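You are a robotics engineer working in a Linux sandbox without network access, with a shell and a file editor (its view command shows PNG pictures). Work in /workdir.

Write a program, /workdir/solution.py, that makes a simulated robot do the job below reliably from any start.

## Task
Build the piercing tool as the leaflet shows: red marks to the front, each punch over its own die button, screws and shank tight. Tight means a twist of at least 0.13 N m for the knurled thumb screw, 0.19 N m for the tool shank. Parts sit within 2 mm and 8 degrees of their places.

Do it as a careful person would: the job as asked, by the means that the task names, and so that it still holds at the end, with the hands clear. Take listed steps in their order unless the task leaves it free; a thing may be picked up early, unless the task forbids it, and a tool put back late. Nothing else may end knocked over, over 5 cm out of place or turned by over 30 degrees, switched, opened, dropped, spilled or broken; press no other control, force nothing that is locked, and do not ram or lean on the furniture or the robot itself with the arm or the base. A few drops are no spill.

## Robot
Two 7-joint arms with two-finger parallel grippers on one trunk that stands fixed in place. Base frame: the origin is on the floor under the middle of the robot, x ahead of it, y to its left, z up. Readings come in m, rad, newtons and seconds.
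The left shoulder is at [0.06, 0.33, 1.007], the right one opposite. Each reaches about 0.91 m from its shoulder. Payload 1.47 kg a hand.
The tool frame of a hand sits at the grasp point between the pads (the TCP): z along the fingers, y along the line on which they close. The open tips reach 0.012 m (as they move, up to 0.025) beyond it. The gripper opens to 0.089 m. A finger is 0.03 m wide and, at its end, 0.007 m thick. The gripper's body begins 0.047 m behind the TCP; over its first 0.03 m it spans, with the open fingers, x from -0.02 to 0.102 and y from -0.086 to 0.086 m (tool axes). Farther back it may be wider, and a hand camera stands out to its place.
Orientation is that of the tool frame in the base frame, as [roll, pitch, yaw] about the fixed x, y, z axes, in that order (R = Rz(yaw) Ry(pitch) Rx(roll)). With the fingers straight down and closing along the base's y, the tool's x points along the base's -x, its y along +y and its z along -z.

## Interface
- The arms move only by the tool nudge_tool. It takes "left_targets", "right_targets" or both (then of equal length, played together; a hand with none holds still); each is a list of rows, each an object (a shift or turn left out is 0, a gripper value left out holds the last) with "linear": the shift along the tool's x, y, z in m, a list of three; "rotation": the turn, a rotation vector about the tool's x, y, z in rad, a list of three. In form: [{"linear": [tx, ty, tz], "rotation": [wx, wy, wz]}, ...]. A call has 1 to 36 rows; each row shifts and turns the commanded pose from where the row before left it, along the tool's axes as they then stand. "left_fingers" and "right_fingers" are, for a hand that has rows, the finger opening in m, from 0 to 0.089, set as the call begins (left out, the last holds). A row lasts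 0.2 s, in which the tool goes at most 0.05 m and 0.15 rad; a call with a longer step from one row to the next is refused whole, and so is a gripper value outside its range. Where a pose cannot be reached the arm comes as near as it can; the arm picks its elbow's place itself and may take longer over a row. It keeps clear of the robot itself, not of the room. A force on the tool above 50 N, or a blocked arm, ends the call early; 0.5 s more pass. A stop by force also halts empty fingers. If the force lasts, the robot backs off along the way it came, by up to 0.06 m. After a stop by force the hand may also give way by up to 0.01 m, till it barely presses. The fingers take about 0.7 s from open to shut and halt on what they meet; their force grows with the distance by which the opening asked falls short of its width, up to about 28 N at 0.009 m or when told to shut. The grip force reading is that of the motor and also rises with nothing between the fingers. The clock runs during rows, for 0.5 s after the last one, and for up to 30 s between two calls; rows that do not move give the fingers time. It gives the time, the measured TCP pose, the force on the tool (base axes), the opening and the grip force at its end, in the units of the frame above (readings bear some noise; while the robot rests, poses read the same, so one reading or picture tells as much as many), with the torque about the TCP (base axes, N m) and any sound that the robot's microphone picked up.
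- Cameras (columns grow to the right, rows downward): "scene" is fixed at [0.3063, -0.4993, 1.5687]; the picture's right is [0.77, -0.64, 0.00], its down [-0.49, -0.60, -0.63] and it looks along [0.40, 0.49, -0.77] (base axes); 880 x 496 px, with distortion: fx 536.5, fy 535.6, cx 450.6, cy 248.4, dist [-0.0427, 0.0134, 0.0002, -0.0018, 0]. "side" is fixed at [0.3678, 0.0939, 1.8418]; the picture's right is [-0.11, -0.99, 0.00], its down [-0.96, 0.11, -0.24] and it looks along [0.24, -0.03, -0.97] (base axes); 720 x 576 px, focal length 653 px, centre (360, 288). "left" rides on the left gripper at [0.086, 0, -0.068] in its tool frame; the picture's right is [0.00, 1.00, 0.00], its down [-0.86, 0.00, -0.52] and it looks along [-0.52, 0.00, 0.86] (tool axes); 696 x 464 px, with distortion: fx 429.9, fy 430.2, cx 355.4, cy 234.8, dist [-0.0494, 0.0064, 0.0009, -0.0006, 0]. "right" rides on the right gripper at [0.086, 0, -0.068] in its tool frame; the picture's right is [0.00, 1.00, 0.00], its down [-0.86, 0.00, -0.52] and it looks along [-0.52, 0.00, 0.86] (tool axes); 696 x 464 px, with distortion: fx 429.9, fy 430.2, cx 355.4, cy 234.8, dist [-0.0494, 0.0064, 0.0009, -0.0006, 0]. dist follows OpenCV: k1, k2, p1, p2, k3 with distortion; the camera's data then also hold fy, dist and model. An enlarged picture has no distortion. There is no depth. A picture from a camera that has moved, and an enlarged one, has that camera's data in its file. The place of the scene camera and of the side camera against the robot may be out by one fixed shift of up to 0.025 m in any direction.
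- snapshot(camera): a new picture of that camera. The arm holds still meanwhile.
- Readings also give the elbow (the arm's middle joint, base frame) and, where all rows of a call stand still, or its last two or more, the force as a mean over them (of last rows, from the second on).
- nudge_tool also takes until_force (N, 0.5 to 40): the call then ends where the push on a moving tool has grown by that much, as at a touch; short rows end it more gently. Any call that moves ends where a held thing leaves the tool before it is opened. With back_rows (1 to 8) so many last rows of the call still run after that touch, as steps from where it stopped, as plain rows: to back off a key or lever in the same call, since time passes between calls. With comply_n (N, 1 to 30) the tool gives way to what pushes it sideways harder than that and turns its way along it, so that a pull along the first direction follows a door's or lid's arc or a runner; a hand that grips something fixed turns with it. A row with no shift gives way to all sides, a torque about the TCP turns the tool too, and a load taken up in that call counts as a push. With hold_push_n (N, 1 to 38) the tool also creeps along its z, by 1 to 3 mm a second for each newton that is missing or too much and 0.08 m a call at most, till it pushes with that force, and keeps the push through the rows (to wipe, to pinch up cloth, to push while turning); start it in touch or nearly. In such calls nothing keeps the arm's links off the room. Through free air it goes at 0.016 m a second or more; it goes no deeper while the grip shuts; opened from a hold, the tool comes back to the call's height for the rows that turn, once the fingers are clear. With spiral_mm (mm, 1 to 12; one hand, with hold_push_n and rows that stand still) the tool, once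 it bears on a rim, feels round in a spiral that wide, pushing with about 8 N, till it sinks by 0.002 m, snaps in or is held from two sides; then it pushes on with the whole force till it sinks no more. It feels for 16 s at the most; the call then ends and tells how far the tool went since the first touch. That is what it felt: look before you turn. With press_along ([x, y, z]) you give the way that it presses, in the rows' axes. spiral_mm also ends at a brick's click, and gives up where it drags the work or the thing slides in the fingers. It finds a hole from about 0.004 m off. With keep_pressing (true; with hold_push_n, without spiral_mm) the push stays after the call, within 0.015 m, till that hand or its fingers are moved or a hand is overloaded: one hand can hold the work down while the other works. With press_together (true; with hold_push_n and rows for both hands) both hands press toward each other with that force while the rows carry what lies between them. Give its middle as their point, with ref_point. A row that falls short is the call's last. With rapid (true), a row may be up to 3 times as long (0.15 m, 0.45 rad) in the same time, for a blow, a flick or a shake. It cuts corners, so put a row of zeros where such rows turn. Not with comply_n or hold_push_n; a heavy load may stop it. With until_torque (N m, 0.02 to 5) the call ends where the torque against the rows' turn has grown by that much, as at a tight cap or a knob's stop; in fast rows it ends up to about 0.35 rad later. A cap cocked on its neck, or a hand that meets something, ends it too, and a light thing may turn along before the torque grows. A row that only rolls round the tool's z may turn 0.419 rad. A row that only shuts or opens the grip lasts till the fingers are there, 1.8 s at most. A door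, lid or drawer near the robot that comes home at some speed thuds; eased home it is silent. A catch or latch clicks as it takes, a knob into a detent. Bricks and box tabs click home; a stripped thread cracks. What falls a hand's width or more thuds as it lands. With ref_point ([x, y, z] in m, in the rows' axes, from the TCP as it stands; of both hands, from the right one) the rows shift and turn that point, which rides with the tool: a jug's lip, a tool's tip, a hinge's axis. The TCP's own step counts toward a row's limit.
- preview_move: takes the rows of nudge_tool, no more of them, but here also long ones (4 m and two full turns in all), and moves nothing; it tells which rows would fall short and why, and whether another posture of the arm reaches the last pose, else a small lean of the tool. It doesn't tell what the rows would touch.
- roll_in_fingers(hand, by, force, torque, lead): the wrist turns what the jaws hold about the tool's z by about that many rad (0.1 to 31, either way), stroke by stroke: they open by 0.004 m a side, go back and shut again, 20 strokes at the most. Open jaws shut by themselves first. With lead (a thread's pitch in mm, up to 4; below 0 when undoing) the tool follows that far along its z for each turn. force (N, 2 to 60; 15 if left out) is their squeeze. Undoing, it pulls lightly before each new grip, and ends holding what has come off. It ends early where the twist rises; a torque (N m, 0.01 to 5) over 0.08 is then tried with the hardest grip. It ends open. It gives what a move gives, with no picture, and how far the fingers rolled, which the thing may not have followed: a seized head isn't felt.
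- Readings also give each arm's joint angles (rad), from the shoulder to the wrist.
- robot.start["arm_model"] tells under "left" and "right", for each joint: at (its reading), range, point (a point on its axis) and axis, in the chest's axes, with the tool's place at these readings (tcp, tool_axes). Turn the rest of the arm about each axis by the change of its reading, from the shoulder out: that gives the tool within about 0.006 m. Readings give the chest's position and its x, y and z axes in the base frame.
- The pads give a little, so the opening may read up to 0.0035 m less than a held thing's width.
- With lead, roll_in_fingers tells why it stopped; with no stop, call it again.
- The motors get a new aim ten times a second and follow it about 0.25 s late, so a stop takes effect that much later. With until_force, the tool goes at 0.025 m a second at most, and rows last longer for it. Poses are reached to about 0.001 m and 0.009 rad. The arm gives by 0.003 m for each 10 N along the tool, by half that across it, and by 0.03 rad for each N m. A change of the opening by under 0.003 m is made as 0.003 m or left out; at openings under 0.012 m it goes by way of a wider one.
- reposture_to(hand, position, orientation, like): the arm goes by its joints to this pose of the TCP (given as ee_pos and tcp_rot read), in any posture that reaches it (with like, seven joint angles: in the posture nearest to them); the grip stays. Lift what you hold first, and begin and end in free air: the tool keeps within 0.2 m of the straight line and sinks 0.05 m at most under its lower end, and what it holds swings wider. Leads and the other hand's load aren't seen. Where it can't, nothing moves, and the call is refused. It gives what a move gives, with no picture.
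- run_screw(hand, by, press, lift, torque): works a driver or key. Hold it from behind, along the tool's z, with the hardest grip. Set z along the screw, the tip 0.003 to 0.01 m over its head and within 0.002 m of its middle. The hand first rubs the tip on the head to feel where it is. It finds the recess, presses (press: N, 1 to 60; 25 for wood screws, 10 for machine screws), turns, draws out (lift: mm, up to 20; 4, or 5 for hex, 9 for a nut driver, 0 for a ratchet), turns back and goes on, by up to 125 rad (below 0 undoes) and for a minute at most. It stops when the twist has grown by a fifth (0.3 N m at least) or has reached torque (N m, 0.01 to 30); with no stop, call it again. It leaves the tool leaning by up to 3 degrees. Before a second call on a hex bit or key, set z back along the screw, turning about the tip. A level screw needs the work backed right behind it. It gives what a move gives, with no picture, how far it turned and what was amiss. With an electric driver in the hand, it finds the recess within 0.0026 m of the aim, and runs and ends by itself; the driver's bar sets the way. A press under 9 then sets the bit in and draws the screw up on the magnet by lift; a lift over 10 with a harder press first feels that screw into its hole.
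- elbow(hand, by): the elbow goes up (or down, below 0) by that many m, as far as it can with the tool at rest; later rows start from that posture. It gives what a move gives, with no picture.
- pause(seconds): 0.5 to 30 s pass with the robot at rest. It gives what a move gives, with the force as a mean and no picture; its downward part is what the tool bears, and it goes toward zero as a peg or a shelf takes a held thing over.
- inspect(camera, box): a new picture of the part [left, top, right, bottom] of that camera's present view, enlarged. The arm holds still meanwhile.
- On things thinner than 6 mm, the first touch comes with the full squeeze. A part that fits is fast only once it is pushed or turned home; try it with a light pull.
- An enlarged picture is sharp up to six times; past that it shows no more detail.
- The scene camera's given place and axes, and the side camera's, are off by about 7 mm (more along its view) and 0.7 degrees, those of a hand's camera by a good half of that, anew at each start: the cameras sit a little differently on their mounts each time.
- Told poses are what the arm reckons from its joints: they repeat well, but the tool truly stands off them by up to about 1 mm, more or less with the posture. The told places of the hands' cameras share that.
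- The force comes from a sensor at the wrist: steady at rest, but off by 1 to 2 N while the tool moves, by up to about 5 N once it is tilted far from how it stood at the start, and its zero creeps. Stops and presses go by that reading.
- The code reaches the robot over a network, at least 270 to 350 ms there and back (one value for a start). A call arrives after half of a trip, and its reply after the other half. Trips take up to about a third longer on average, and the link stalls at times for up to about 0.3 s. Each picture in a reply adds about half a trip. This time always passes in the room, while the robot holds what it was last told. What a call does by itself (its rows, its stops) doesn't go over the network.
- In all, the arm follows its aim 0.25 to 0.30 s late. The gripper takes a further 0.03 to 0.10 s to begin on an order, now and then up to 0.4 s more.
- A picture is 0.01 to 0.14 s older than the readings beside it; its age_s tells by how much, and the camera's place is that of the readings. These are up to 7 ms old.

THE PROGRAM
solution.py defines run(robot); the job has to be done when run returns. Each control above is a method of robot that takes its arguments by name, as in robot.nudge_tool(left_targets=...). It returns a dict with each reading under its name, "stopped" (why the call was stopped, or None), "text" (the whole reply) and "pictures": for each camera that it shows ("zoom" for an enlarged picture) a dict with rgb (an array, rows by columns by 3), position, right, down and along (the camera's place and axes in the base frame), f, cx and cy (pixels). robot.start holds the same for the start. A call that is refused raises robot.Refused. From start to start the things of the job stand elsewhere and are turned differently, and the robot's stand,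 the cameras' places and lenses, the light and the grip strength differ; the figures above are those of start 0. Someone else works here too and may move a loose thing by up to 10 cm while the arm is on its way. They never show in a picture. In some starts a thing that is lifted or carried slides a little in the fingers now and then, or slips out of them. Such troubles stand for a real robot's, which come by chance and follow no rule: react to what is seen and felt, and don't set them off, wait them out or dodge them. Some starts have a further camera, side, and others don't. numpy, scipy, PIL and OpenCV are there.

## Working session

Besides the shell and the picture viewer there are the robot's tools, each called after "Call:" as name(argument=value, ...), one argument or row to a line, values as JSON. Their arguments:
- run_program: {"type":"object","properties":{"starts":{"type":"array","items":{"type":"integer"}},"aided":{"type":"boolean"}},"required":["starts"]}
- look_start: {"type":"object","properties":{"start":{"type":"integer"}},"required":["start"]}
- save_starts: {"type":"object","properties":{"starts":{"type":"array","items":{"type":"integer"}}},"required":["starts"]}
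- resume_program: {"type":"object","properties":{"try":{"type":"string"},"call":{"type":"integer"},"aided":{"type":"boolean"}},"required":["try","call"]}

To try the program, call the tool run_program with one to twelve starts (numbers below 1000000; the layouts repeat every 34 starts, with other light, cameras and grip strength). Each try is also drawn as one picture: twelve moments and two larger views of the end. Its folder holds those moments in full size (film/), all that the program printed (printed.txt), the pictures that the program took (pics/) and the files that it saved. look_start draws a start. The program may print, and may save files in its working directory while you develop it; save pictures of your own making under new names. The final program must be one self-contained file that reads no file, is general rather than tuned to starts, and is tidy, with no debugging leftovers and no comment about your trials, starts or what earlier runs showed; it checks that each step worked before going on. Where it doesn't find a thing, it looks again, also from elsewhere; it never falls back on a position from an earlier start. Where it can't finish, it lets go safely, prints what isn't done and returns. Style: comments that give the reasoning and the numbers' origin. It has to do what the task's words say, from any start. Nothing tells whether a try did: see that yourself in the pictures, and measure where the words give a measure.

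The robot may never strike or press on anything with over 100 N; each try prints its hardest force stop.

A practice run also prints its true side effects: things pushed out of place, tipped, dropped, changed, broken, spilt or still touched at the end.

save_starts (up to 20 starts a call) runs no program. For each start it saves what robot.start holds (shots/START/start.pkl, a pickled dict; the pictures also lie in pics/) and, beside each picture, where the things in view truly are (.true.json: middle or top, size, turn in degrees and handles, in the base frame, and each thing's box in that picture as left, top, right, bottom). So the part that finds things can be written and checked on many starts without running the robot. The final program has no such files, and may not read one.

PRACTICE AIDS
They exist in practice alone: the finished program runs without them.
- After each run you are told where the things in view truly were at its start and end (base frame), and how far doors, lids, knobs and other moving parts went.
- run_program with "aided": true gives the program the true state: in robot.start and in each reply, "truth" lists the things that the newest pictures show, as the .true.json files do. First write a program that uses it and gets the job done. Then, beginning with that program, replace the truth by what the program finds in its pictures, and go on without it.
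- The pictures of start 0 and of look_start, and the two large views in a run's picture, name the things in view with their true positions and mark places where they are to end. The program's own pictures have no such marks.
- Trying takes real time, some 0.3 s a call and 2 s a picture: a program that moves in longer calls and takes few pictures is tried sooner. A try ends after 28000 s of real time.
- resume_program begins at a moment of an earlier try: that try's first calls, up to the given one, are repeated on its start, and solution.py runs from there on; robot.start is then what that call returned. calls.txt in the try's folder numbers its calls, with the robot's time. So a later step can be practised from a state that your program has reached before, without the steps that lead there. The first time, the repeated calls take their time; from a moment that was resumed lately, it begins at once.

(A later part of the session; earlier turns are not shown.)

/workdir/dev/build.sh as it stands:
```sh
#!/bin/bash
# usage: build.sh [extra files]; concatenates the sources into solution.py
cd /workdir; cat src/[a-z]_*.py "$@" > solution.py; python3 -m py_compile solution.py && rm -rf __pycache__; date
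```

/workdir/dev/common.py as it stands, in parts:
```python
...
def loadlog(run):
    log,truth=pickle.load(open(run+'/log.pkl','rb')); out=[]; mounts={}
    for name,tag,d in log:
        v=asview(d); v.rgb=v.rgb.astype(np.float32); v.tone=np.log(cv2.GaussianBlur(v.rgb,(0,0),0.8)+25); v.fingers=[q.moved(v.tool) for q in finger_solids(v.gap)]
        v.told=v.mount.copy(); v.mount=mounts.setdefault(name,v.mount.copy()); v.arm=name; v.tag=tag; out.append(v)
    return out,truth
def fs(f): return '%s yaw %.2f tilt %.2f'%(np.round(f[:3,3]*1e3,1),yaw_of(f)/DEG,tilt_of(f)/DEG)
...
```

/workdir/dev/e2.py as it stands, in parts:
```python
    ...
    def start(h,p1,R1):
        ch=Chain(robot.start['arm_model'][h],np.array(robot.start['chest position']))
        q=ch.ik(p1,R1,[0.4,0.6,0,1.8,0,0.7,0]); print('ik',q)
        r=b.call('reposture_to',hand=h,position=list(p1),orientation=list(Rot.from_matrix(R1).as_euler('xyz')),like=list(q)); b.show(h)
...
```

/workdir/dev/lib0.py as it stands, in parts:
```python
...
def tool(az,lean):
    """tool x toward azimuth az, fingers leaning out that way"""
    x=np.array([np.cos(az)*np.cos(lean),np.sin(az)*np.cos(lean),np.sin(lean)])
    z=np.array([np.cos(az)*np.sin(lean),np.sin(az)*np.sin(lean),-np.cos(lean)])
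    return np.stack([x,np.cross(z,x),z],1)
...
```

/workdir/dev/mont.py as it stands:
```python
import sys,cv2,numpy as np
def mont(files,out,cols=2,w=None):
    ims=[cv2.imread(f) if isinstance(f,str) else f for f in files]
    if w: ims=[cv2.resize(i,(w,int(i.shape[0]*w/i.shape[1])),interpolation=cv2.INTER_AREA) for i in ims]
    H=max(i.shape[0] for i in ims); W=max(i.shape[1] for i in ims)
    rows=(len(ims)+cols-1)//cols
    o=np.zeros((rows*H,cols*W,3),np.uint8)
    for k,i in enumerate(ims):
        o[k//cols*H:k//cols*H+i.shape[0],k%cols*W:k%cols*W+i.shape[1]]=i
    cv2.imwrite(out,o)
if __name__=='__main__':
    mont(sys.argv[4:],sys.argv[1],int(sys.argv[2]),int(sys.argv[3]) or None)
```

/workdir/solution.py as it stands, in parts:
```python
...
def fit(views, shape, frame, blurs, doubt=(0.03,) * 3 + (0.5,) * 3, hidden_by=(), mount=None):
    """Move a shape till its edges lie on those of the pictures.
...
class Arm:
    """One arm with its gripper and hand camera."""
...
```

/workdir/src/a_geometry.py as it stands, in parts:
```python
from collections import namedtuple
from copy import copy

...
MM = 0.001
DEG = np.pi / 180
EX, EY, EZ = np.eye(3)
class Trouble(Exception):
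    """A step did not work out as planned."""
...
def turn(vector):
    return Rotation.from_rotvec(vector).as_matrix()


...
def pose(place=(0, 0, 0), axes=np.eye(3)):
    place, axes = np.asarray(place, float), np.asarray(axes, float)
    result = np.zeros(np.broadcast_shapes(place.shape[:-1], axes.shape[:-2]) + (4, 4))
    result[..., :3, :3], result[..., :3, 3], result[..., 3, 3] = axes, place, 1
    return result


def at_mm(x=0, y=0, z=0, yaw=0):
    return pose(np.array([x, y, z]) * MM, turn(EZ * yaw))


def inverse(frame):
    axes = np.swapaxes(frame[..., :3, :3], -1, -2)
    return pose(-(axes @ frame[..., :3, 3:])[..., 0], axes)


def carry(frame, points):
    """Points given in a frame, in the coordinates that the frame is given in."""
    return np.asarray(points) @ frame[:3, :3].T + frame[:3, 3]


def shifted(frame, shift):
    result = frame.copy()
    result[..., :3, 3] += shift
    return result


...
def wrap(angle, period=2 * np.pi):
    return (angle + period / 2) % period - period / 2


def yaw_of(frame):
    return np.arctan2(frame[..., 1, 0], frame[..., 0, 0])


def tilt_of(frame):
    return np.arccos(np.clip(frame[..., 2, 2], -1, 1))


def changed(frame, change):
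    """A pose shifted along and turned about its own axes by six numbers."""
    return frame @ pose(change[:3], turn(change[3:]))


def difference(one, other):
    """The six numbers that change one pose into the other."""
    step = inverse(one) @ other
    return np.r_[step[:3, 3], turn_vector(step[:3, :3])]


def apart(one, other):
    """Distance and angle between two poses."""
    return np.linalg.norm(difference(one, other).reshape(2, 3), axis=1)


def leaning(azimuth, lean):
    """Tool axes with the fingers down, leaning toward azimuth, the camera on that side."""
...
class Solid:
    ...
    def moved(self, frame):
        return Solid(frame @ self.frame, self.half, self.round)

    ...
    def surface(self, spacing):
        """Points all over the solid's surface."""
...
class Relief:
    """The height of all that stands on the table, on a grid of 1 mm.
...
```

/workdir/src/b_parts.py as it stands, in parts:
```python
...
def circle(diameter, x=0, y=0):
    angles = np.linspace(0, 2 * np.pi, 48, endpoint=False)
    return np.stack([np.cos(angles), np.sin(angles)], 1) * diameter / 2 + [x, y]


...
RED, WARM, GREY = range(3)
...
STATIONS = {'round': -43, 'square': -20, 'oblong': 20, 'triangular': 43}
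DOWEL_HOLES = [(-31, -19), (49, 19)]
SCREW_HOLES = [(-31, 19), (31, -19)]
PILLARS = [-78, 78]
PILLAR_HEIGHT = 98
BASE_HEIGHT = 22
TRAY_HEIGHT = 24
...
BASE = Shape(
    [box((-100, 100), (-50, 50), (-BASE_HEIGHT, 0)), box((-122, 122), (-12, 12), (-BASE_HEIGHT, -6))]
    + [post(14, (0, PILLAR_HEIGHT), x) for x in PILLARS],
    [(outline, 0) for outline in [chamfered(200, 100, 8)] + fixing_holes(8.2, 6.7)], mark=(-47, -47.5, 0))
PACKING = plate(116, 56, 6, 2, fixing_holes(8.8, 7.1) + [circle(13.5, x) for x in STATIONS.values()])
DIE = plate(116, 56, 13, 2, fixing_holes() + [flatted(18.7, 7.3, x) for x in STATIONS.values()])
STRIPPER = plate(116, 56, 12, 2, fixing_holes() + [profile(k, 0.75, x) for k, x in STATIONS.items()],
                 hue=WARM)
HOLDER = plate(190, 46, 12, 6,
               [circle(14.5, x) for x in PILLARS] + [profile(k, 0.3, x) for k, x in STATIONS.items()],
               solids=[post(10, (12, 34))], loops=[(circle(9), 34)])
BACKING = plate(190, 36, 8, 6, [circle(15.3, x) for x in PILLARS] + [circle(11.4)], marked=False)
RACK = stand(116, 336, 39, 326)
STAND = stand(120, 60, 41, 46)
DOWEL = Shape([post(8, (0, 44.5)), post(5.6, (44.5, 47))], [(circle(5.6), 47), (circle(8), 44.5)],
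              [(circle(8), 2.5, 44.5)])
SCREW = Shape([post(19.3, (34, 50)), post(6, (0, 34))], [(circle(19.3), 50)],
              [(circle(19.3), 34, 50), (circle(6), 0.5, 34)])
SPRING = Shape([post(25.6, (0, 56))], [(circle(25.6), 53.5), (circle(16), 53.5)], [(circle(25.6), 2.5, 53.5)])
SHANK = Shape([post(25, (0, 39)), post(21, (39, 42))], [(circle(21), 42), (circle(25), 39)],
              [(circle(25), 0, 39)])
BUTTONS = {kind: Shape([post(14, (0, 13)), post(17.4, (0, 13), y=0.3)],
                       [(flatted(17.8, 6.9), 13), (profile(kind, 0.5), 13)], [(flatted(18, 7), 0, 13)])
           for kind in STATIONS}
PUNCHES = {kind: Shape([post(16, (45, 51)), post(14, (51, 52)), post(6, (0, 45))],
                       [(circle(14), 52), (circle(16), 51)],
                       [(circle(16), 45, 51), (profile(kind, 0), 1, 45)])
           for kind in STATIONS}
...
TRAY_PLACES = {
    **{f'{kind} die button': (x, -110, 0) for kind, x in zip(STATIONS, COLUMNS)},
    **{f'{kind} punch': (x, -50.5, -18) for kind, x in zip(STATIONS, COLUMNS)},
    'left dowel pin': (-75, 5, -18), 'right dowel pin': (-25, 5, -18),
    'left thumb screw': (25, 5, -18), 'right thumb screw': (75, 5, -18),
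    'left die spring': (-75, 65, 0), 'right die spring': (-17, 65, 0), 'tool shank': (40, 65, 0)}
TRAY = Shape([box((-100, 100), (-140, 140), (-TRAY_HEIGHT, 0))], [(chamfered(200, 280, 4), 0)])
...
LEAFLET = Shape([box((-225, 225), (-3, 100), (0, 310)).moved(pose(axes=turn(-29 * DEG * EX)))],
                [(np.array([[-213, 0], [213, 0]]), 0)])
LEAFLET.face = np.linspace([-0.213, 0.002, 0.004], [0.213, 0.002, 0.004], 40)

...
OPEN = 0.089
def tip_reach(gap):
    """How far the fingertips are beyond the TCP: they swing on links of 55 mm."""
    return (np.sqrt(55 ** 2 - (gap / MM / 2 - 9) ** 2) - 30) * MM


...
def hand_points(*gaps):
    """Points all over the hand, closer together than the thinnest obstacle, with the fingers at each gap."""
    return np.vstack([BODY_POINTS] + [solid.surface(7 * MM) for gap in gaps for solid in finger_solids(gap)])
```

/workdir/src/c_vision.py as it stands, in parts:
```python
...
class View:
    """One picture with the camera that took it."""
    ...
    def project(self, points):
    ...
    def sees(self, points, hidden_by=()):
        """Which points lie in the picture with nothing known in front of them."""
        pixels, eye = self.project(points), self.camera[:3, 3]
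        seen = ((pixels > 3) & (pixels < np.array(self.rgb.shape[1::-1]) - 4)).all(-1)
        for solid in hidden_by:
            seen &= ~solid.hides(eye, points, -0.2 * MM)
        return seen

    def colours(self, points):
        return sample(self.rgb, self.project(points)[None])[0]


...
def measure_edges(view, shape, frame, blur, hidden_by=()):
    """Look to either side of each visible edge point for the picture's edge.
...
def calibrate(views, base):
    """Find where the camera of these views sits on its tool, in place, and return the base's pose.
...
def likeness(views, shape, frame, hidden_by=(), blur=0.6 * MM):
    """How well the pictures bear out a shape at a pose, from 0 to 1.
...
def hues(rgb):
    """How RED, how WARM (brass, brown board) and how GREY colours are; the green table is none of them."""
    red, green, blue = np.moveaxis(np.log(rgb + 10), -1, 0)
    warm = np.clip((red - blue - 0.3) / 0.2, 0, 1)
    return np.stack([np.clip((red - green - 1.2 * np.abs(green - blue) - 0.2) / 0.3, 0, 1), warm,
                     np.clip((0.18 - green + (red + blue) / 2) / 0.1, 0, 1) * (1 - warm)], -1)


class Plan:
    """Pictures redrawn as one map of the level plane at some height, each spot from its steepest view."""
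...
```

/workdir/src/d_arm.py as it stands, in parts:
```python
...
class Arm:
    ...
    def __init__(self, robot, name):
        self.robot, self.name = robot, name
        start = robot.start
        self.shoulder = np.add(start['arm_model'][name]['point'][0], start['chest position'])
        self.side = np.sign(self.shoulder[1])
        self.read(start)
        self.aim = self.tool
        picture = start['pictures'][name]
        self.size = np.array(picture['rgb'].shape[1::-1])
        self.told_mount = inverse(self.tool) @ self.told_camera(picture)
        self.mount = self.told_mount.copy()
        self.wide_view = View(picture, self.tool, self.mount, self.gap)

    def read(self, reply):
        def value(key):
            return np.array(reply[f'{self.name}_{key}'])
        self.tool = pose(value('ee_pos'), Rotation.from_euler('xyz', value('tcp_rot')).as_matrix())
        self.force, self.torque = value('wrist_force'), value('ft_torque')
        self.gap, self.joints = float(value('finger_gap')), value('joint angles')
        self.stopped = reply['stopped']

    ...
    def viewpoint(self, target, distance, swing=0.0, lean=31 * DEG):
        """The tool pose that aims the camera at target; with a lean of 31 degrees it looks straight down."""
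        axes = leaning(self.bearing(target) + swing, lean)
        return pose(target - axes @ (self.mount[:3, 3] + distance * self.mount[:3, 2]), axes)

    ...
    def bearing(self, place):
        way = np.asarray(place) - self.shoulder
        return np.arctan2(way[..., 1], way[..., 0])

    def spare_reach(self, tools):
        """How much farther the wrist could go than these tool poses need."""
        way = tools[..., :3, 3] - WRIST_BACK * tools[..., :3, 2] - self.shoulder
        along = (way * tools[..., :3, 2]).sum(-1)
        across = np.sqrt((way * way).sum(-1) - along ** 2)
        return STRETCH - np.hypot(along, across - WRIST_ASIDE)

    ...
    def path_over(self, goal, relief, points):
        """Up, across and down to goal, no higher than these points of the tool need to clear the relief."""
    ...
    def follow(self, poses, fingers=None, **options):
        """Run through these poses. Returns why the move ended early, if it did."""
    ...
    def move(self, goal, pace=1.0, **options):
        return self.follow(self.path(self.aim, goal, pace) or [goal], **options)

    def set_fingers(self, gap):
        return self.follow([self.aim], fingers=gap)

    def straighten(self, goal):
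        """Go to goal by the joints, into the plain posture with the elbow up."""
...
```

View /workdir/v/a.png

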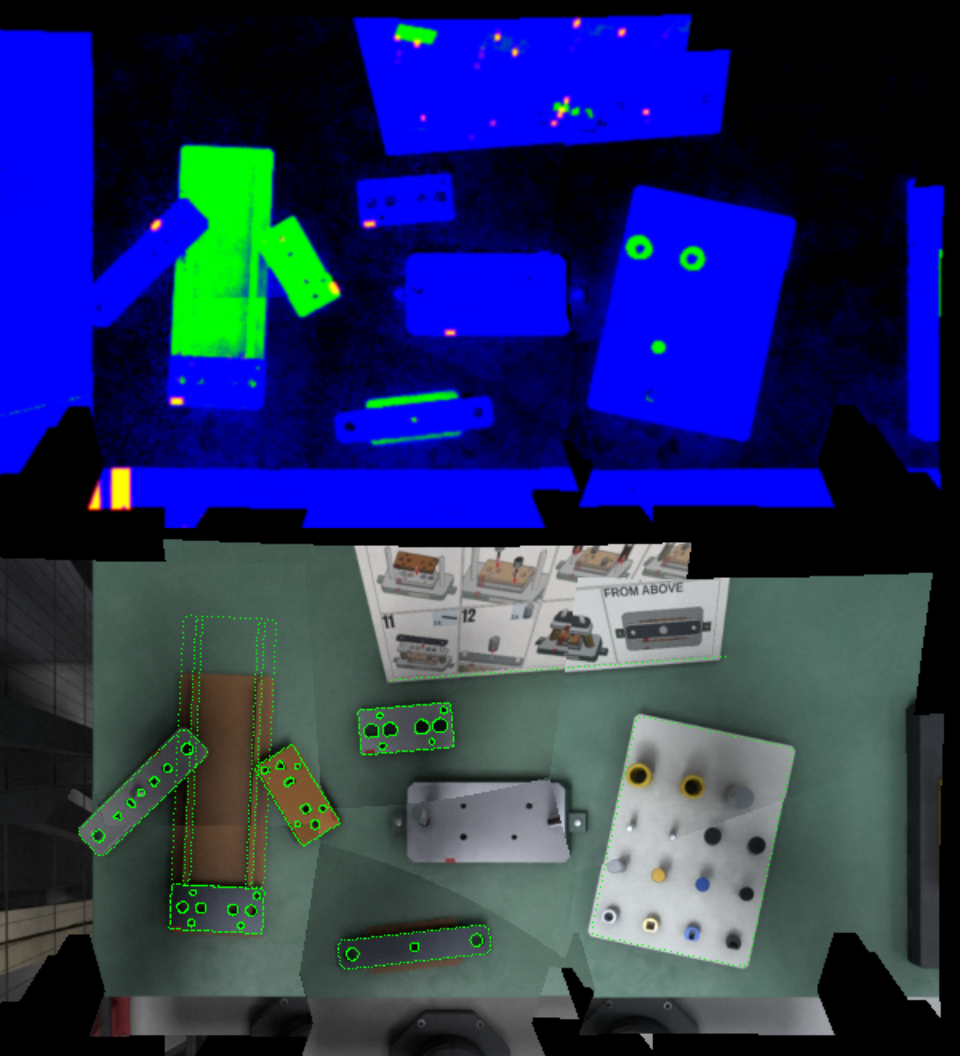

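```bash
cd /workdir; sed -i 's/LEAFLET.face = np.linspace(\[-0.213, 0.002, 0.004\], \[0.213, 0.002, 0.004\], 40)/LEAFLET.face = np.linspace([-0.213, 0.008, 0], [0.213, 0.008, 0], 40)/' src/b_parts.py
cat > src/e_grips.py <<'E'


# ---------------------------------------------------------------- grips
AZIMUTHS = np.arange(0, 360, 10) * DEG


class Grips:
    """Ways to hold a part: tool poses in its frame, by azimuth (rows) and kind (columns).

    The base stands at the very end of an upright hand's reach, so the hand leans about
    the line on which the fingers close; a corner of the pads is then their lowest point.
    Each family gives the width held, the height of the part's top, the azimuths that
    suit it, the leans, the depths of that corner below the top and the offsets along x
    (all in mm and degrees).
    """

    def __init__(self, *families):
        tools, self.widths, costs = [], [], []
        for width, top, suits, leans, depths, offsets in families:
            for lean, depth, offset in product(np.multiply(leans, DEG), depths, offsets):
                # The place on the pad's tip edge that has the middle of the contact over it.
                inward = np.clip(depth / (3 * abs(np.sin(lean)) + 1e-6), 4, 15)
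                edge = np.array([np.copysign(15 - inward, -lean) * MM, 0, tip_reach(width * MM)])
                axes = leaning(AZIMUTHS, lean)
                place = np.array([offset, 0, top - depth + inward * abs(np.sin(lean))]) * MM
                tools.append(pose(place - axes @ edge, axes))
                self.widths.append(width * MM)
                # Deep, upright grips near the middle hold best.
                cost = 0.4 * (lean / (30 * DEG)) ** 2 + 3 * (1 - depth / max(depths)) + (offset / 15) ** 2
                costs.append(np.where(suits(AZIMUTHS / DEG), cost, np.inf))
        self.tools, self.costs = np.stack(tools, 1), np.stack(costs, 1)
        self.widths = np.array(self.widths)


def any_way(azimuth):
    return np.ones(len(azimuth), bool)


def across(azimuth):
    """With the pads on a plate's long sides."""
    return np.abs(wrap(azimuth, 180)) < 1


def off_the_flat(azimuth):
    """With both pads on a button's round side, or one flat on its flat."""
    return across(azimuth) | (np.abs(wrap(azimuth, 180)) > 45)


LEANS = range(0, 55, 5)
PLATE_LEANS = range(-20, 50, 5)


def plate_grips(width, height, depths):
    return width, height, across, PLATE_LEANS, depths, range(-24, 25, 6)


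# ---------------------------------------------------------------- the job's parts

class Thing:
    """Something on the table; frame is None till it has been found."""

    def __init__(self, name, shape):
        self.name, self.shape, self.frame = name, shape, None

    @property
    def solids(self):
        return [] if self.frame is None else [solid.moved(self.frame) for solid in self.shape.solids]


class Part(Thing):
    """A part of the tool.

    seat: its place on the base. guide: the name of the thing that it is lined up with.
    entry: how far above the seat it first meets something. drop: how far above the
    seat it may be let go, to slide home. turns: in how many ways round it fits.
    """

    def __init__(self, name, shape, grips, seat, guide, entry, drop, turns=1, twist=None):
        super().__init__(name, shape)
        self.grips, self.seat, self.guide, self.turns, self.twist = grips, at_mm(*seat), guide, turns, twist
        self.entry, self.drop = entry * MM, drop * MM
        self.seated = False


def leaflet_steps():
    """The parts in the order of the leaflet's steps 2 to 12."""
    round_ = len(AZIMUTHS)
    sides = ('left', 'right')
    dowel = Grips((8, 47, any_way, LEANS, (22, 16), [0]))
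    button = Grips((17, 13, off_the_flat, LEANS, (7, 5.5), [0]))
    screw = Grips((20, 50, any_way, LEANS, (17, 13, 9), [0]))
    spring = Grips((26, 56, any_way, LEANS, (32, 24), [0]))
    punch = Grips((16, 52, any_way, LEANS, (12, 9, 6.5), [0]))
    holder = Grips(plate_grips(46, 12, (13, 10)), (10, 34, any_way, LEANS, (20, 16), [0]))
    return [
        *[Part(f'{side} dowel pin', DOWEL, dowel, (*at, -13), 'base', 13, 2, round_)
          for side, at in zip(sides, DOWEL_HOLES)],
        Part('packing plate', PACKING, Grips(plate_grips(56, 6, (10, 7.5, 5))), (0, 0, 0), 'base', 34, 6),
        Part('die plate', DIE, Grips(plate_grips(56, 13, (14, 11.5, 9))), (0, 0, 6), 'base', 28, 3),
        *[Part(f'{kind} die button', BUTTONS[kind], button, (x, 0, 6), 'die plate', 13, 9)
          for kind, x in STATIONS.items()],
        Part('stripper plate', STRIPPER, Grips(plate_grips(56, 12, (11, 8.5))), (0, 0, 19), 'base', 15, 2),
        *[Part(f'{side} thumb screw', SCREW, screw, (*at, 0), 'stripper plate', 31, 0, round_, twist=0.13)
          for side, at in zip(sides, SCREW_HOLES)],
        *[Part(f'{side} die spring', SPRING, spring, (x, 0, 0), 'base', PILLAR_HEIGHT, 45, round_)
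          for side, x in zip(sides, PILLARS)],
        Part('punch holder', HOLDER, holder, (0, 0, 56), 'base', 42, 3),
        *[Part(f'{kind} punch', PUNCHES[kind], punch, (x, 0, 23), 'punch holder', 45, 16)
          for kind, x in STATIONS.items()],
        Part('backing plate', BACKING, Grips(plate_grips(36, 8, (12, 9, 7))), (0, 0, 75), 'punch holder', 23, 2, 2),
        Part('tool shank', SHANK, Grips((25, 42, any_way, LEANS, (30, 22), [0])), (0, 0, 90), 'punch holder', 0, 0,
             round_, twist=0.19)]


# ---------------------------------------------------------------- choosing a grip
# The fingers pass a part with this much room on each side.
ROOM = 4 * MM
# The cost of a hand that clears its surroundings sideways by no more than so many mm.
TIGHTNESS = {7: 0, 4: 0.5, 2: 2, 1: 6}
Choice = namedtuple('Choice', 'cost arm grip width goal drop')


def strain(arm, tools, rise):
    """The cost of tool poses, and of those that much above them, for an arm's reach and last joint."""
    spare = np.minimum(arm.spare_reach(tools), arm.spare_reach(shifted(tools, EZ * rise)))
    twist = np.abs(arm.twist(tools))
    cost = (np.maximum(35 * MM - spare, 0) / (14 * MM)) ** 2 + (twist / (100 * DEG)) ** 4
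    return np.where((spare > 4 * MM) & (twist < 150 * DEG), cost, np.inf)


def crowding(relief, tools, widths, chosen, allowed=0.0):
    """The cost of the chosen tool poses for want of room, and how far they must stay above their places."""
    cost, rises = np.full(chosen.shape, np.inf), np.zeros(chosen.shape)
    for width in np.unique(widths):
        points = hand_points(width, width + 2 * ROOM)
        left = chosen & (widths == width)
        for clearance, tightness in TIGHTNESS.items():
            rise = np.zeros(chosen.shape)
            rise[left] = np.maximum(relief.rise(tools[left], points, clearance) + 0.9 * MM, 0)
            total = np.where(left & (rise <= allowed), tightness + rise / (6 * MM), np.inf)
            rises, cost = np.where(total < cost, rise, rises), np.minimum(total, cost)
            left &= cost > tightness
    return cost, rises


def choose_grip(arms, part, goal, relief, turns, entry, drop):
    """The best way to take a part from where it is to goal in one grip, or None."""
    grips, best = part.grips, None
    take, put = part.frame @ grips.tools, goal @ grips.tools
    # Turning a part that fits several ways round is stepping through the azimuths.
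    steps = np.arange(0, len(AZIMUTHS), len(AZIMUTHS) // turns)
    for arm in arms:
        taking = grips.costs + strain(arm, take, 40 * MM)
        putting = np.where(np.isfinite(grips.costs), strain(arm, put, entry + 15 * MM), np.inf)
        taking += crowding(relief, take, grips.widths, np.isfinite(taking))[0]
        wanted = np.any([np.roll(np.isfinite(taking), step, 0) for step in steps], 0)
        cost, rises = crowding(relief, put, grips.widths, wanted & np.isfinite(putting), drop)
        for step in steps:
            total = taking + np.roll(putting + cost, -step, 0) + 0.5 * (step > 0)
            row, column = np.unravel_index(total.argmin(), total.shape)
            if total.min() < (best.cost if best else np.inf):
                best = Choice(total.min(), arm, grips.tools[row, column], grips.widths[column],
                              goal @ at_mm(yaw=AZIMUTHS[step]), rises[(row + step) % len(AZIMUTHS), column])
    return best
E
sed -i 's/^from copy import copy$/from copy import copy\nfrom itertools import product/' src/a_geometry.py
cat > src/f_scene.py <<'E'


# ---------------------------------------------------------------- the scene

class Scene:
    """What is known of the table and of the things on it."""

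    def __init__(self):
        self.parts = leaflet_steps()
        fixtures = [Thing(*named) for named in (('base', BASE), ('tray', TRAY), ('rack', RACK),
                                                ('stand', STAND), ('leaflet', LEAFLET))]
        self.things = {thing.name: thing for thing in fixtures + self.parts}
        self.base = self.things['base']
        # Till the base has told the table's height, the usual one of a bench serves.
        self.table = 0.74

    def solids(self, *without):
        return [solid for thing in self.things.values() if thing not in without for solid in thing.solids]

    def relief(self, *without):
        if self.things['tray'].frame is None:
            # Nothing near the base stands taller than its pillars.
            return Relief([], self.table + (BASE_HEIGHT + PILLAR_HEIGHT) * MM)
        return Relief(self.solids(*without), self.table)

    def seat_of(self, part):
        """Where a part belongs, going by the thing that it is lined up with."""
        guide = self.things[part.guide]
        return guide.frame @ (part.seat if guide is self.base else inverse(guide.seat) @ part.seat)

    def candidates(self, views, plans, shape, doubt, hidden_by=(), count=3):
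        """Poses of a shape that the pictures bear out, the best first, each with its likeness."""
        yaws = np.arange(-180, 0 if shape.mark is None else 180, 4) * DEG
        frames = [fit(views, shape, frame, SEARCH, doubt, hidden_by).frame
                  for plan in plans for frame in plan.matches(shape, yaws, count)]
        return sorted(((likeness(views, shape, frame, hidden_by), frame) for frame in frames),
                      key=lambda match: -match[0])

    def find_base(self, views):
        for lift in (0, -0.03, 0.03):
            plan = Plan(views, self.table + BASE_HEIGHT * MM + lift)
            score, frame = self.candidates(views, [plan], BASE, LEVEL)[0]
            if score > 0.5:
                self.base.frame = frame
                return True
        return False

    def find_plates(self, views, plates):
        """Give each plate the place that suits it best, and no place to two of them."""
        # Their tops are about 13 mm above the table, or 27 mm on the rails.
        plans = [Plan(views, self.table + height * MM) for height in (13, 27)]
        matches = [(score, frame, plate) for plate in plates for score, frame in
                   self.candidates(views, plans, plate.shape, (0.01,) * 3 + (0.3, 0.15, 0.1))]
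        for plate in plates:
            plate.frame = None
        for score, frame, plate in sorted(matches, key=lambda match: -match[0]):
            taken = any(apart(frame, part.frame)[0] < 30 * MM for part in self.parts if part.frame is not None)
            if plate.frame is None and score > 0.35 and not taken:
                plate.frame = frame

    def find_tray(self, views):
        """Find the tray, and with it the small parts that still wait on it."""
        tray = self.things['tray']
        plan = Plan(views, self.table + TRAY_HEIGHT * MM)
        score, frame = self.candidates(views, [plan], TRAY, (0.01, 0.01, 0.001, 1e-4, 1e-4, 0.1))[0]
        if score < 0.5:
            return

        def springs_show(way):
            tops = carry(way, np.array([np.add(place, (10, 0, 54)) * MM for name, place in TRAY_PLACES.items()
                                        if 'spring' in name]))
            return sum((hues(view.colours(tops))[:, WARM] * view.sees(tops)).sum() for view in views)
        # Its outline is the same both ways round; the yellow springs tell the rear.
        tray.frame = max((frame, frame @ at_mm(yaw=np.pi)), key=springs_show)
        for name, place in TRAY_PLACES.items():
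            if not self.things[name].seated:
                self.things[name].frame = tray.frame @ at_mm(*place)

    def find_fixtures(self, views):
        """Find the things that the hands only have to keep clear of."""
        plates = [solid for part in self.parts for solid in part.solids]
        plan, on_table = Plan(views, self.table + 4 * MM), (0.01, 0.01, 0.001, 1e-4, 1e-4, 0.1)
        self.things['rack'].frame = self.candidates(views, [plan], RACK, on_table, plates, 8)[0][1]
        backing = self.things['backing plate'].frame
        if backing is not None:
            under = pose([*backing[:2, 3], self.table], turn(yaw_of(backing) * EZ))
            self.things['stand'].frame = fit(views, STAND, under, SEARCH, np.divide(on_table, 3), plates).frame
        feet = plan.matches(LEAFLET, np.arange(-130, -50, 1.5) * DEG)
        self.things['leaflet'].frame = next((foot for foot in feet if foot[0, 3] > self.base.frame[0, 3]), None)
E
cat > dev/m10.py <<'E'
from common import *
vs,truth=loadlog('runs/009_start0')
sc=Scene(); t=time.time()
print(sc.find_base(vs[:1]),fs(sc.base.frame),time.time()-t)
for arm in ('left','right'):
    sc.base.frame=calibrate([v for v in vs if v.arm==arm and v.tag in ('base','first')],sc.base.frame)
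sc.table=sc.base.frame[2,3]-.022
S=[v for v in vs if v.tag in('first','survey')]
sc.find_plates(S,[p for p in sc.parts if p.name not in TRAY_PLACES]); sc.find_tray(S); sc.find_fixtures(S)
for th in sc.things.values():
    if th.name not in TRAY_PLACES: print(th.name,fs(th.frame))
print(time.time()-t)
class R: start=pickle.load(open('shots/0/start.pkl','rb'))
arms=[Arm(R,'left'),Arm(R,'right')]
pickle.dump({n:t.frame for n,t in sc.things.items()},open('/tmp/sc0.pkl','wb'))
def desc(c,part):
    if c is None: return 'none'
    g=c.grip; take=part.frame@g; put=c.goal@g
    return '%.1f %-5s az %4.0f lean %3.0f at %s w %.0f drop %.1f spare %.0f %.0f twist %.0f %.0f turn %.0f'%(c.cost,c.arm.name,np.arctan2(-g[0,1],g[1,1])/DEG,np.arcsin(g[2,0])/DEG,np.round((g@[0,0,tip_reach(c.width),1])[:3]*1e3),c.width*1e3,c.drop*1e3,c.arm.spare_reach(take)*1e3,c.arm.spare_reach(put)*1e3,c.arm.twist(take)/DEG,c.arm.twist(put)/DEG,yaw_of(c.goal)/DEG+90)
for part in sc.parts:
    t=time.time(); c=choose_grip(arms,part,sc.seat_of(part),sc.relief(part),part.turns,part.entry,part.drop)
    print('%-22s'%part.name,desc(c,part),'%.1fs'%(time.time()-t)); part.frame=sc.seat_of(part)
E
python3 dev/m10.py
```

```text
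True [712.8  25.3 765.4] yaw -89.83 tilt 0.00 0.8858659267425537
base [711.1  30.6 761. ] yaw -89.96 tilt 0.00
tray [ 688.2 -224.9  763.6] yaw -101.98 tilt 0.00
rack [731.9 362.4 737.8] yaw -92.49 tilt 0.00
stand [556.7 122.2 739.1] yaw -83.55 tilt 0.00
leaflet [904.5 -59.5 743. ] yaw -86.50 tilt 0.00
packing plate [604.1 369.6 757.1] yaw -92.93 tilt 1.93
die plate [830.1 133.1 739.2] yaw -85.00 tilt 0.67
stripper plate [746.5 270.7 748.6] yaw 31.41 tilt 8.87
punch holder [749.9 460.6 751.1] yaw 134.29 tilt 5.94
backing plate [556.6 122.3 757. ] yaw -83.58 tilt 0.33
19.18712878227234
left dowel pin         0.1 right az  -60 lean  15 at [ 0.  0. 29.] w 8 drop 0.0 spare 120 49 twist -3 2 turn 0 0.1s
right dowel pin        1.2 left  az -120 lean  35 at [ 1.  2. 34.] w 8 drop 0.0 spare 33 69 twist 3 57 turn -40 0.1s
packing plate          3.9 left  az -180 lean  20 at [22.  0.  6.] w 56 drop 1.1 spare 170 34 twist 103 71 turn 0 0.1s
die plate              none 0.1s
round die button       4.5 right az  -50 lean  50 at [-5.  5. 17.] w 17 drop 8.3 spare 308 121 twist -21 -19 turn 0 0.1s
square die button      2.9 left  az  -90 lean  30 at [ 0. 10. 15.] w 17 drop 8.0 spare 91 122 twist -42 -31 turn 0 0.1s
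oblong die button      1.7 left  az -130 lean  25 at [ 6.  7. 12.] w 17 drop 8.3 spare 65 96 twist 6 17 turn 0 0.1s
triangular die button  4.5 left  az -130 lean  50 at [ 5.  5. 17.] w 17 drop 8.3 spare 99 149 twist 4 28 turn 0 0.1s
stripper plate         0.5 left  az -180 lean  15 at [1. 0. 5.] w 56 drop 0.2 spare 85 33 twist -45 70 turn 0 0.1s
left thumb screw       0.2 right az  -60 lean  20 at [ 0.  0. 38.] w 20 drop 0.0 spare 179 37 twist -13 0 turn 0 0.1s
right thumb screw      0.1 right az  -90 lean  10 at [ 0.  0. 36.] w 20 drop 0.0 spare 150 51 twist 16 29 turn 0 0.1s
left die spring        1.6 right az  -50 lean  25 at [ 0.  0. 38.] w 26 drop 0.3 spare 102 47 twist -19 -8 turn 0 0.1s
right die spring       0.8 right az  -40 lean  20 at [ 0.  0. 29.] w 26 drop 0.3 spare 97 93 twist -34 -31 turn 0 0.1s
punch holder           11.8 left  az  -60 lean   5 at [ 0.  0. 15.] w 10 drop 0.0 spare 7 15 twist 120 -56 turn 0 0.1s
round punch            1.9 right az  -10 lean  35 at [-6.  1. 49.] w 16 drop 6.3 spare 181 45 twist -66 -61 turn 0 0.1s
square punch           3.6 left  az -160 lean  45 at [ 6.  2. 51.] w 16 drop 11.1 spare 63 123 twist 61 66 turn 0 0.1s
oblong punch           3.6 right az   -0 lean  45 at [-7.  0. 51.] w 16 drop 6.8 spare 182 54 twist -90 -79 turn 0 0.1s
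triangular punch       2.0 right az  -10 lean  20 at [-6.  1. 48.] w 16 drop 4.0 spare 191 43 twist -72 -59 turn 0 0.1s
backing plate          0.8 left  az -180 lean  20 at [3. 0. 1.] w 36 drop 0.0 spare 224 36 twist 71 71 turn 0 0.1s
tool shank             0.1 right az  -70 lean  15 at [ 0.  0. 16.] w 25 drop 0.0 spare 107 39 twist -4 10 turn 0 0.1s
```

```bash
cd /workdir; python3 - <<'E'
p='src/d_arm.py'; s=open(p).read()
s=s.replace('''    def set_fingers(self, gap):''','''    def settle(self, goal, within=0.2 * MM, tries=3):
        """Go to goal, and aim past it by what the readings still lack."""
        self.move(goal)
        for _ in range(tries):
            distance, angle = apart(self.tool, goal)
            if self.stopped or distance > 4 * MM or (distance < within and angle < 0.25 * DEG):
                break
            self.move(changed(self.aim, difference(self.tool, goal)))

    def set_fingers(self, gap):''')
s=s.replace("        self.aim = self.tool\n        picture","        self.aim, self.parked = self.tool, False\n        self.park = pose([0.42, 0.38 * self.side, 1.04], leaning(0., 15 * DEG))\n        picture")
open(p,'w').write(s)
p='src/a_geometry.py'; s=open(p).read()
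s=s.replace("def apart(one","""def spread_in(frame, doubt):
    \"\"\"Doubts along and about the axes that a frame is given in, as a covariance in its own.\"\"\"
    back = inverse(frame)
    axes = back[:3, :3]
    adjoint = np.block([[axes, np.cross(back[:3, 3], axes.T).T], [np.zeros((3, 3)), axes]])
    return adjoint @ np.diag(np.square(doubt)) @ adjoint.T


def apart(one""")
open(p,'w').write(s)
E
cat > src/g_job.py <<'E'


# ---------------------------------------------------------------- the job

class Job:
    def __init__(self, robot):
        self.robot, self.scene = robot, Scene()
        self.arms = self.left, self.right = Arm(robot, 'left'), Arm(robot, 'right')
        self.held = self.in_hand = None

    # ---- getting about

    def travel(self, arm, goal, fingers=None):
        """Take a hand, and what it holds, over everything to goal; the other hand gives way first."""
        other = self.right if arm is self.left else self.left
        if not other.parked and goal is not arm.park:
            self.travel(other, other.park)
        points = hand_points(arm.gap, fingers or arm.gap)
        if self.held:
            points = np.vstack([points] + [s.moved(self.in_hand).surface(8 * MM) for s in self.held.shape.solids])
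        arm.follow(arm.path_over(goal, self.scene.relief(self.held), points), fingers=fingers)
        arm.parked = goal is arm.park
        if arm.stopped or apart(arm.tool, goal)[0] > 5 * MM:
            raise Trouble(f'the {arm.name} hand did not get where it should ({arm.stopped})')

    def view_from(self, arm, target, distance, swing=0, lean=31):
        """Point an empty hand's camera at target, leaning more if the reach asks for it."""
        relief, points = self.scene.relief(), hand_points(OPEN)
        for lean in range(lean, 80, 3):
            goal = arm.viewpoint(target, distance, swing * DEG, lean * DEG)
            goal = shifted(goal, EZ * max(0, relief.rise(goal, points, 12) + 12 * MM))
            if arm.spare_reach(goal) > 20 * MM:
                break
        self.travel(arm, goal, OPEN)

    # ---- taking stock

    def look_over(self, arm, spots):
        views = []
        for x, y in spots:
            target = np.array([x, y * arm.side, self.scene.table])
            self.view_from(arm, target, 0.38, -arm.bearing(target) / DEG, 38 if x > 0.75 else 31)
            views.append(arm.look())
        return views

    def survey(self):
        scene = self.scene
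        for arm in (self.right, self.left):
            arm.straighten(arm.park)
            arm.parked = True
        views = []
        for arm, spots in ((self.left, [(0.64, 0.38), (0.82, 0.38), (0.84, 0.10), (0.63, 0.10)]),
                           (self.right, [(0.64, 0.24), (0.82, 0.20), (0.72, 0.02)])):
            wide = self.look_over(arm, spots)
            if scene.base.frame is None and not scene.find_base(wide):
                raise Trouble('the base was not found')
            close = []
            for x, y, swing, lean in ((60, 0, 35, 31), (0, 25, 0, 55), (-60, 0, -30, 31), (0, -35, 0, 12)):
                target = carry(scene.base.frame, np.array([x * arm.side, y, 0]) * MM)
                self.view_from(arm, target, 0.27, swing * arm.side, lean)
                close.append(arm.look())
            scene.base.frame = calibrate(close + wide[-1:], scene.base.frame)
            views += wide
        scene.table = scene.base.frame[2, 3] - BASE_HEIGHT * MM
        scene.find_plates(views, [part for part in scene.parts if part.name not in TRAY_PLACES])
        scene.find_tray(views)
        scene.find_fixtures(views)

    # ---- taking a part

    def take(self, part, choice):
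        arm, scene = choice.arm, self.scene
        grip = part.frame @ choice.grip
        top = carry(part.frame, part.shape.hull)[:, 2].max()
        rise = top - carry(grip, hand_points(choice.width))[:, 2].min() + 12 * MM
        self.travel(arm, shifted(grip, EZ * rise), choice.width + 2 * ROOM)
        view = arm.look(carry(part.frame, part.shape.hull))
        doubt = (2 * MM, 2 * MM, 0.7 * MM, 0.3 * DEG, 0.3 * DEG, 2 * DEG) if part.name in TRAY_PLACES else (
            (2 * MM,) * 3 + (2 * DEG,) * 3)
        found = fit([view], part.shape, part.frame, SEARCH[3:] + (0.2,), doubt, scene.solids(part))
        note('seen', ds(part.frame, found.frame), round(found.support, 2), view=view, shape=part.shape, frame=found.frame)
        part.frame = found.frame
        grip = part.frame @ choice.grip
        arm.move(shifted(grip, EZ * rise * 0.7))
        arm.move(grip, until_force=8)
        note('down', ds(grip, arm.tool), arm.force, arm.stopped)
        arm.settle(grip, 0.3 * MM, 1)
        arm.set_fingers(0)
        note('shut', ds(grip, arm.tool), arm.force, arm.gap)
        self.held, self.in_hand = part, inverse(arm.tool) @ part.frame
        arm.move(shifted(arm.aim, EZ * 25 * MM), until_force=20)
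        note('up', arm.force, arm.gap, arm.stopped)

    # ---- putting it in

    def line_up(self, part, arm, turned):
        """Measure the held part and its guide in one picture; returns its seat."""
        scene = self.scene
        guide = scene.things[part.guide]
        part.frame = arm.tool @ self.in_hand
        seat = scene.seat_of(part)
        view = arm.look(np.vstack([carry(part.frame, part.shape.hull), carry(seat @ at_mm(z=part.entry / MM), part.shape.hull * [1, 1, 0])]), 22 * MM)
        doubt = spread_in(self.in_hand, (1 * MM, 0.3 * MM, 1 * MM, 0.3 * DEG, 2 * DEG, 0.5 * DEG))
        found = fit([view], part.shape, part.frame, REFINE, doubt, scene.solids(part))
        note('held', ds(part.frame, found.frame), round(found.support, 2), np.sqrt(np.diag(found.spread))[:3] * 1e3, view=view, shape=part.shape, frame=found.frame)
        part.frame, self.in_hand = found.frame, inverse(view.tool) @ found.frame
        found = fit([view], guide.shape, guide.frame, SEARCH[3:] + (0.2,), (1.5 * MM, 1.5 * MM, 0.7 * MM, 1e-4, 1e-4, 0.3 * DEG), scene.solids(guide))
        note('guide', ds(guide.frame, found.frame), round(found.support, 2), np.sqrt(np.diag(found.spread))[:3] * 1e3, view=view, shape=guide.shape, frame=found.frame, hidden=scene.solids(guide))
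        guide.frame = found.frame
        return scene.seat_of(part) @ turned

    def put(self, part, choice):
        arm, scene = choice.arm, self.scene
        turned = inverse(scene.seat_of(part)) @ choice.goal
        seat = choice.goal

        def tool(height):
            return shifted(seat, EZ * height) @ inverse(self.in_hand)
        self.travel(arm, tool(part.entry + 8 * MM))
        note('joints', arm.joints, arm.twist(arm.tool))
        seat = self.line_up(part, arm, turned)
        arm.settle(tool(part.entry + 3 * MM))
        note('settled', ds(seat, arm.tool @ self.in_hand), arm.force)
        seat = self.line_up(part, arm, turned)
        arm.settle(tool(part.entry + 2 * MM))
        note('settled', ds(seat, arm.tool @ self.in_hand), arm.force)
        offset = arm.aim @ inverse(tool(part.entry + 2 * MM))
        height = part.entry + 2 * MM
        while height > choice.drop - 2 * MM * (choice.drop < 1 * MM):
            height = max(height - (2 if height > part.entry - 5 * MM or height < 6 * MM else 5) * MM, choice.drop - 2.01 * MM * (choice.drop < 1 * MM) - 1e-6)
            arm.move(offset @ tool(height), pace=0.04, until_force=6)
            note('  at %.1f' % (height * 1e3), ds(seat, arm.tool @ self.in_hand), arm.force, arm.torque, arm.stopped)
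            if arm.stopped:
                break
        arm.set_fingers(max(choice.width + 5 * MM, 13 * MM))
        self.held, part.frame, part.seated = None, scene.seat_of(part), True
        top = carry(part.frame, part.shape.hull)[:, 2].max()
        rise = top - carry(arm.tool, hand_points(choice.width))[:, 2].min() + 15 * MM
        arm.move(shifted(arm.aim, EZ * max(rise, 10 * MM)), until_force=8)
        view = arm.look(carry(part.frame, part.shape.hull), 15 * MM)
        found = fit([view], part.shape, part.frame, SEARCH[3:] + (0.2,), (0.5 * MM, 0.5 * MM, 3 * MM, 0.3 * DEG, 0.3 * DEG, 1 * DEG), scene.solids(part))
        note('placed', ds(part.frame, found.frame), round(found.support, 2), view=view, shape=part.shape, frame=found.frame, hidden=scene.solids(part))

    def fit_part(self, part):
        scene = self.scene
        choice = choose_grip(self.arms, part, scene.seat_of(part), scene.relief(part), part.turns, part.entry, part.drop)
        note(part.name, desc(choice, part))
        self.take(part, choice)
        self.put(part, choice)
E
cat > dev/h.py <<'E'


# ---- development harness
import pickle,time,base64,zlib,traceback
np.set_printoptions(precision=2,suppress=True,linewidth=200)
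def fs(f): return 'None' if f is None else '%s yaw %.2f tilt %.2f'%(np.round(f[:3,3]*1e3,1),yaw_of(f)/DEG,tilt_of(f)/DEG)
def ds(a,b):
    d=difference(a,b); return '%s %s'%(np.round(d[:3]*1e3,2),np.round(d[3:]/DEG,2))
def desc(c,part):
    if c is None: return 'none'
    g=c.grip; take=part.frame@g; put=c.goal@g
    return '%.1f %-5s az %4.0f lean %3.0f at %s w %.0f drop %.1f spare %.0f %.0f twist %.0f %.0f turn %.0f'%(c.cost,c.arm.name,np.arctan2(-g[0,1],g[1,1])/DEG,np.arcsin(g[2,0])/DEG,np.round((g@[0,0,tip_reach(c.width),1])[:3]*1e3),c.width*1e3,c.drop*1e3,c.arm.spare_reach(take)*1e3,c.arm.spare_reach(put)*1e3,c.arm.twist(take)/DEG,c.arm.twist(put)/DEG,yaw_of(c.goal)/DEG+90)
class Proxy:
    def __init__(s,robot,n=0): s.r=robot; s.n=n; s.start=robot.start; s.Refused=robot.Refused; s.last=robot.start; s.truth={}
    def __getattr__(s,k):
        f=getattr(s.r,k)
        def call(**kw):
            s.n+=1; r=f(**kw); s.last=r
            for t in r.get('truth') or []: s.truth[t['name']]=t
            return r
        return call
DEV={}
LOG=open('log.txt','w')
def note(*a,view=None,shape=None,frame=None,hidden=()):
    r=DEV['r']; print(r.n,*a,file=LOG,flush=True)
    if view is not None:
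        im=view.rgb[...,::-1].astype(np.uint8).copy()
        if shape is not None:
            pts,ac,f,w,_=measure_edges(view,shape,frame,0.3*MM,list(hidden)+view.fingers)
            for p,ww in zip(view.project(pts),w):
                cv2.circle(im,(int(p[0]*16),int(p[1]*16)),16,(0,int(255*min(1,ww*2)),int(255*max(0,1-ww*2))),-1,cv2.LINE_AA,4)
        cv2.putText(im,'%d %s'%(r.n,a[0]),(4,18),0,0.6,(0,255,255),2)
        cv2.imwrite('n%04d_%s.jpg'%(r.n,a[0].split()[0]),im)
def snapshot_state(job):
    st={'things':{n:{k:v for k,v in vars(t).items() if k not in ('shape','grips','name','seat','guide','entry','drop','turns','twist')} for n,t in job.scene.things.items()},
        'scene':{k:v for k,v in vars(job.scene).items() if k not in('things','parts','base')},
        'arms':[{k:v for k,v in vars(a).items() if k not in('robot','wide_view')} for a in job.arms],
        'pics':[{'f':a.wide_view.focal[0],'fy':a.wide_view.focal[1],'cx':a.wide_view.centre[0]+.5,'cy':a.wide_view.centre[1]+.5,'dist':a.wide_view.lens} for a in job.arms],
        'job':{k:v for k,v in vars(job).items() if k not in('robot','scene','arms','left','right','held')},
        'held':job.held and job.held.name,'n':job.robot.n}
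    pickle.dump(st,open('state_%04d.pkl'%job.robot.n,'wb'))
def make_job(robot):
    if 'STATE' not in globals():
        DEV['r']=Proxy(robot); return Job(DEV['r'])
    st=pickle.loads(zlib.decompress(base64.b64decode(STATE))); r=DEV['r']=Proxy(robot,st['n'])
    job=Job.__new__(Job); job.robot=r; job.scene=Scene(); vars(job.scene).update(st['scene']); vars(job).update(st['job'])
    for n,d in st['things'].items(): vars(job.scene.things[n]).update(d)
    job.arms=[]
    for d,p in zip(st['arms'],st['pics']):
        a=Arm.__new__(Arm); vars(a).update(d); a.robot=r; p['rgb']=np.zeros((a.size[1],a.size[0],3)); a.wide_view=View(p,a.tool,a.mount,a.gap); job.arms.append(a)
    job.left,job.right=job.arms; job.held=job.scene.things.get(st['held']); return job
_look=Arm.look
VIEWS=[]
def look(self,*a,**k):
    v=_look(self,*a,**k)
    VIEWS.append(dict(n=self.robot.n,arm=self.name,tool=v.tool,mount=self.mount.copy(),told=self.told_mount,gap=v.gap,focal=v.focal,centre=v.centre,lens=v.lens,
        things={n:t.frame for n,t in DEV['job'].scene.things.items()} if 'job' in DEV else None))
    return v
Arm.look=look
def guarded(body):
    def run(robot):
        job=DEV['job']=make_job(robot)
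        try: body(job)
        except Exception: note(traceback.format_exc()); print(traceback.format_exc()[-600:])
        pickle.dump(VIEWS,open('views.pkl','wb'))
    return run
E
cat > dev/state.sh <<'E'
#!/bin/bash
# usage: state.sh RUN N  -> dev/st.py
cd /workdir; python3 -c "
import sys,zlib,base64
print('STATE=',base64.b64encode(zlib.compress(open('$1/state_%04d.pkl'%$2,'rb').read())))" > dev/st.py
E
chmod +x dev/state.sh
cat > dev/e5.py <<'E'
@guarded
def run(job):
    job.survey()
    for th in job.scene.things.values():
        if th.name not in TRAY_PLACES: note(th.name,fs(th.frame))
    for a in job.arms: note(a.name,ds(a.told_mount,a.mount))
    for part in job.scene.parts[:4]:
        snapshot_state(job); job.fit_part(part)
    snapshot_state(job)
E
dev/build.sh dev/h.py dev/e5.py
```

```text
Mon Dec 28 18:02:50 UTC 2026
```

Call:
run_program(
  starts=[2],
  aided=true,
)

```text
start 2: the program ran to its end; ended at 32 s after 17 calls; force stops 0; side effects: none; picture: runs/010_start2/film.png
truly, at the start (base frame, m): packing plate middle [0.606, 0.336, 0.761], turned -74.0 degrees; die plate middle [0.688, 0.36, 0.764], turned -74.0 degrees; stripper plate middle [0.771, 0.385, 0.764], turned -74.0 degrees; punch holder middle [0.861, 0.447, 0.775], turned 118.0 degrees; backing plate middle [0.568, 0.138, 0.762], turned -83.0 degrees; round die button middle [0.614, -0.127, 0.77], turned -102.0 degrees; round punch middle [0.671, -0.139, 0.772], turned -102.0 degrees; square die button middle [0.603, -0.176, 0.77], turned -102.0 degrees; square punch middle [0.661, -0.188, 0.772], turned -102.0 degrees; oblong die button middle [0.593, -0.225, 0.77], turned -102.0 degrees; oblong punch middle [0.651, -0.237, 0.772], turned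 -102.0 degrees; triangular die button middle [0.583, -0.274, 0.77], turned -102.0 degrees; triangular punch middle [0.641, -0.286, 0.772], turned -102.0 degrees; dowel pin middle [0.725, -0.15, 0.769], turned -102.0 degrees; die spring middle [0.784, -0.163, 0.792], turned -102.0 degrees; dowel pin middle [0.715, -0.199, 0.769], turned -102.0 degrees
truly, at the end (base frame, m): packing plate middle [0.606, 0.336, 0.761], turned -74.0 degrees; die plate middle [0.688, 0.36, 0.764], turned -74.0 degrees; stripper plate middle [0.771, 0.385, 0.764], turned -74.0 degrees; punch holder middle [0.861, 0.447, 0.775], turned 118.0 degrees; backing plate middle [0.568, 0.138, 0.762], turned -83.0 degrees; round die button middle [0.614, -0.127, 0.77], turned -102.0 degrees; round punch middle [0.671, -0.139, 0.772], turned -102.0 degrees; square die button middle [0.603, -0.176, 0.77], turned -102.0 degrees; square punch middle [0.661, -0.188, 0.772], turned -102.0 degrees; oblong die button middle [0.593, -0.225, 0.77], turned -102.0 degrees; oblong punch middle [0.651, -0.237, 0.772], turned -102.0 degrees; triangular die button middle [0.583, -0.274, 0.77], turned -102.0 degrees; triangular punch middle [0.641, -0.286, 0.772], turned -102.0 degrees; dowel pin middle [0.725, -0.15, 0.769], turned -102.0 degrees; die spring middle [0.784, -0.163, 0.792], turned -102.0 degrees; dowel pin middle [0.715, -0.199, 0.769], turned -102.0 degrees
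84, in run
    try: body(job)
         ~~~~^^^^^
  File "solution.py", line 1290, in run
    job.survey()
    ~~~~~~~~~~^^
  File "solution.py", line 1132, in survey
    self.view_from(arm, target, 0.27, swing * arm.side, lean)
    ~~~~~~~~~~~~~~^^^^^^^^^^^^^^^^^^^^^^^^^^^^^^^^^^^^^^^^^^^
  File "solution.py", line 1106, in view_from
    self.travel(arm, goal, OPEN)
    ~~~~~~~~~~~^^^^^^^^^^^^^^^^^
  File "solution.py", line 1096, in travel
    raise Trouble(f'the {arm.name} hand did not get where it should ({arm.stopped})')
<run_path>.Trouble: the left hand did not get where it should (None)
```

```bash
cd /workdir; python3 - <<'E'
p='dev/h.py'; s=open(p).read()
s=s.replace("s.n+=1; r=f(**kw); s.last=r\n","""s.n+=1; r=f(**kw); s.last=r
            h=kw.get('hand') or ('left' if 'left_targets' in kw else 'right' if 'right_targets' in kw else None)
            if h:
                t=' | '.join(l for l in r['text'].split('\\n') if not l.startswith(('left_','right_','time','chest','truth')))[:260]
                print(s.n,r['time'],k[:5],h[0],len(kw.get(h+'_targets',[])),{a:b for a,b in kw.items() if not a.endswith('targets') and a not in('position','orientation','like','hand')},np.round(np.array(r[h+'_ee_pos'])*1e3,1),np.array(r[h+'_joint angles']),'F',np.array(r[h+'_wrist_force']),'gap',r[h+'_finger_gap'],t,file=TRACE,flush=True)
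""").replace("DEV={}","DEV={}; TRACE=open('trace.txt','w')")
open(p,'w').write(s)
E
dev/build.sh dev/h.py dev/e5.py; cat runs/010_start2/calls.txt | tail -8
```

```text
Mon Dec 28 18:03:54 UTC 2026
10 19.5 s snapshot
11 23.6 s nudge_tool
12 24.1 s snapshot
13 26.9 s nudge_tool
14 27.2 s snapshot
15 29.8 s nudge_tool
16 30.1 s snapshot
17 31.7 s nudge_tool
```

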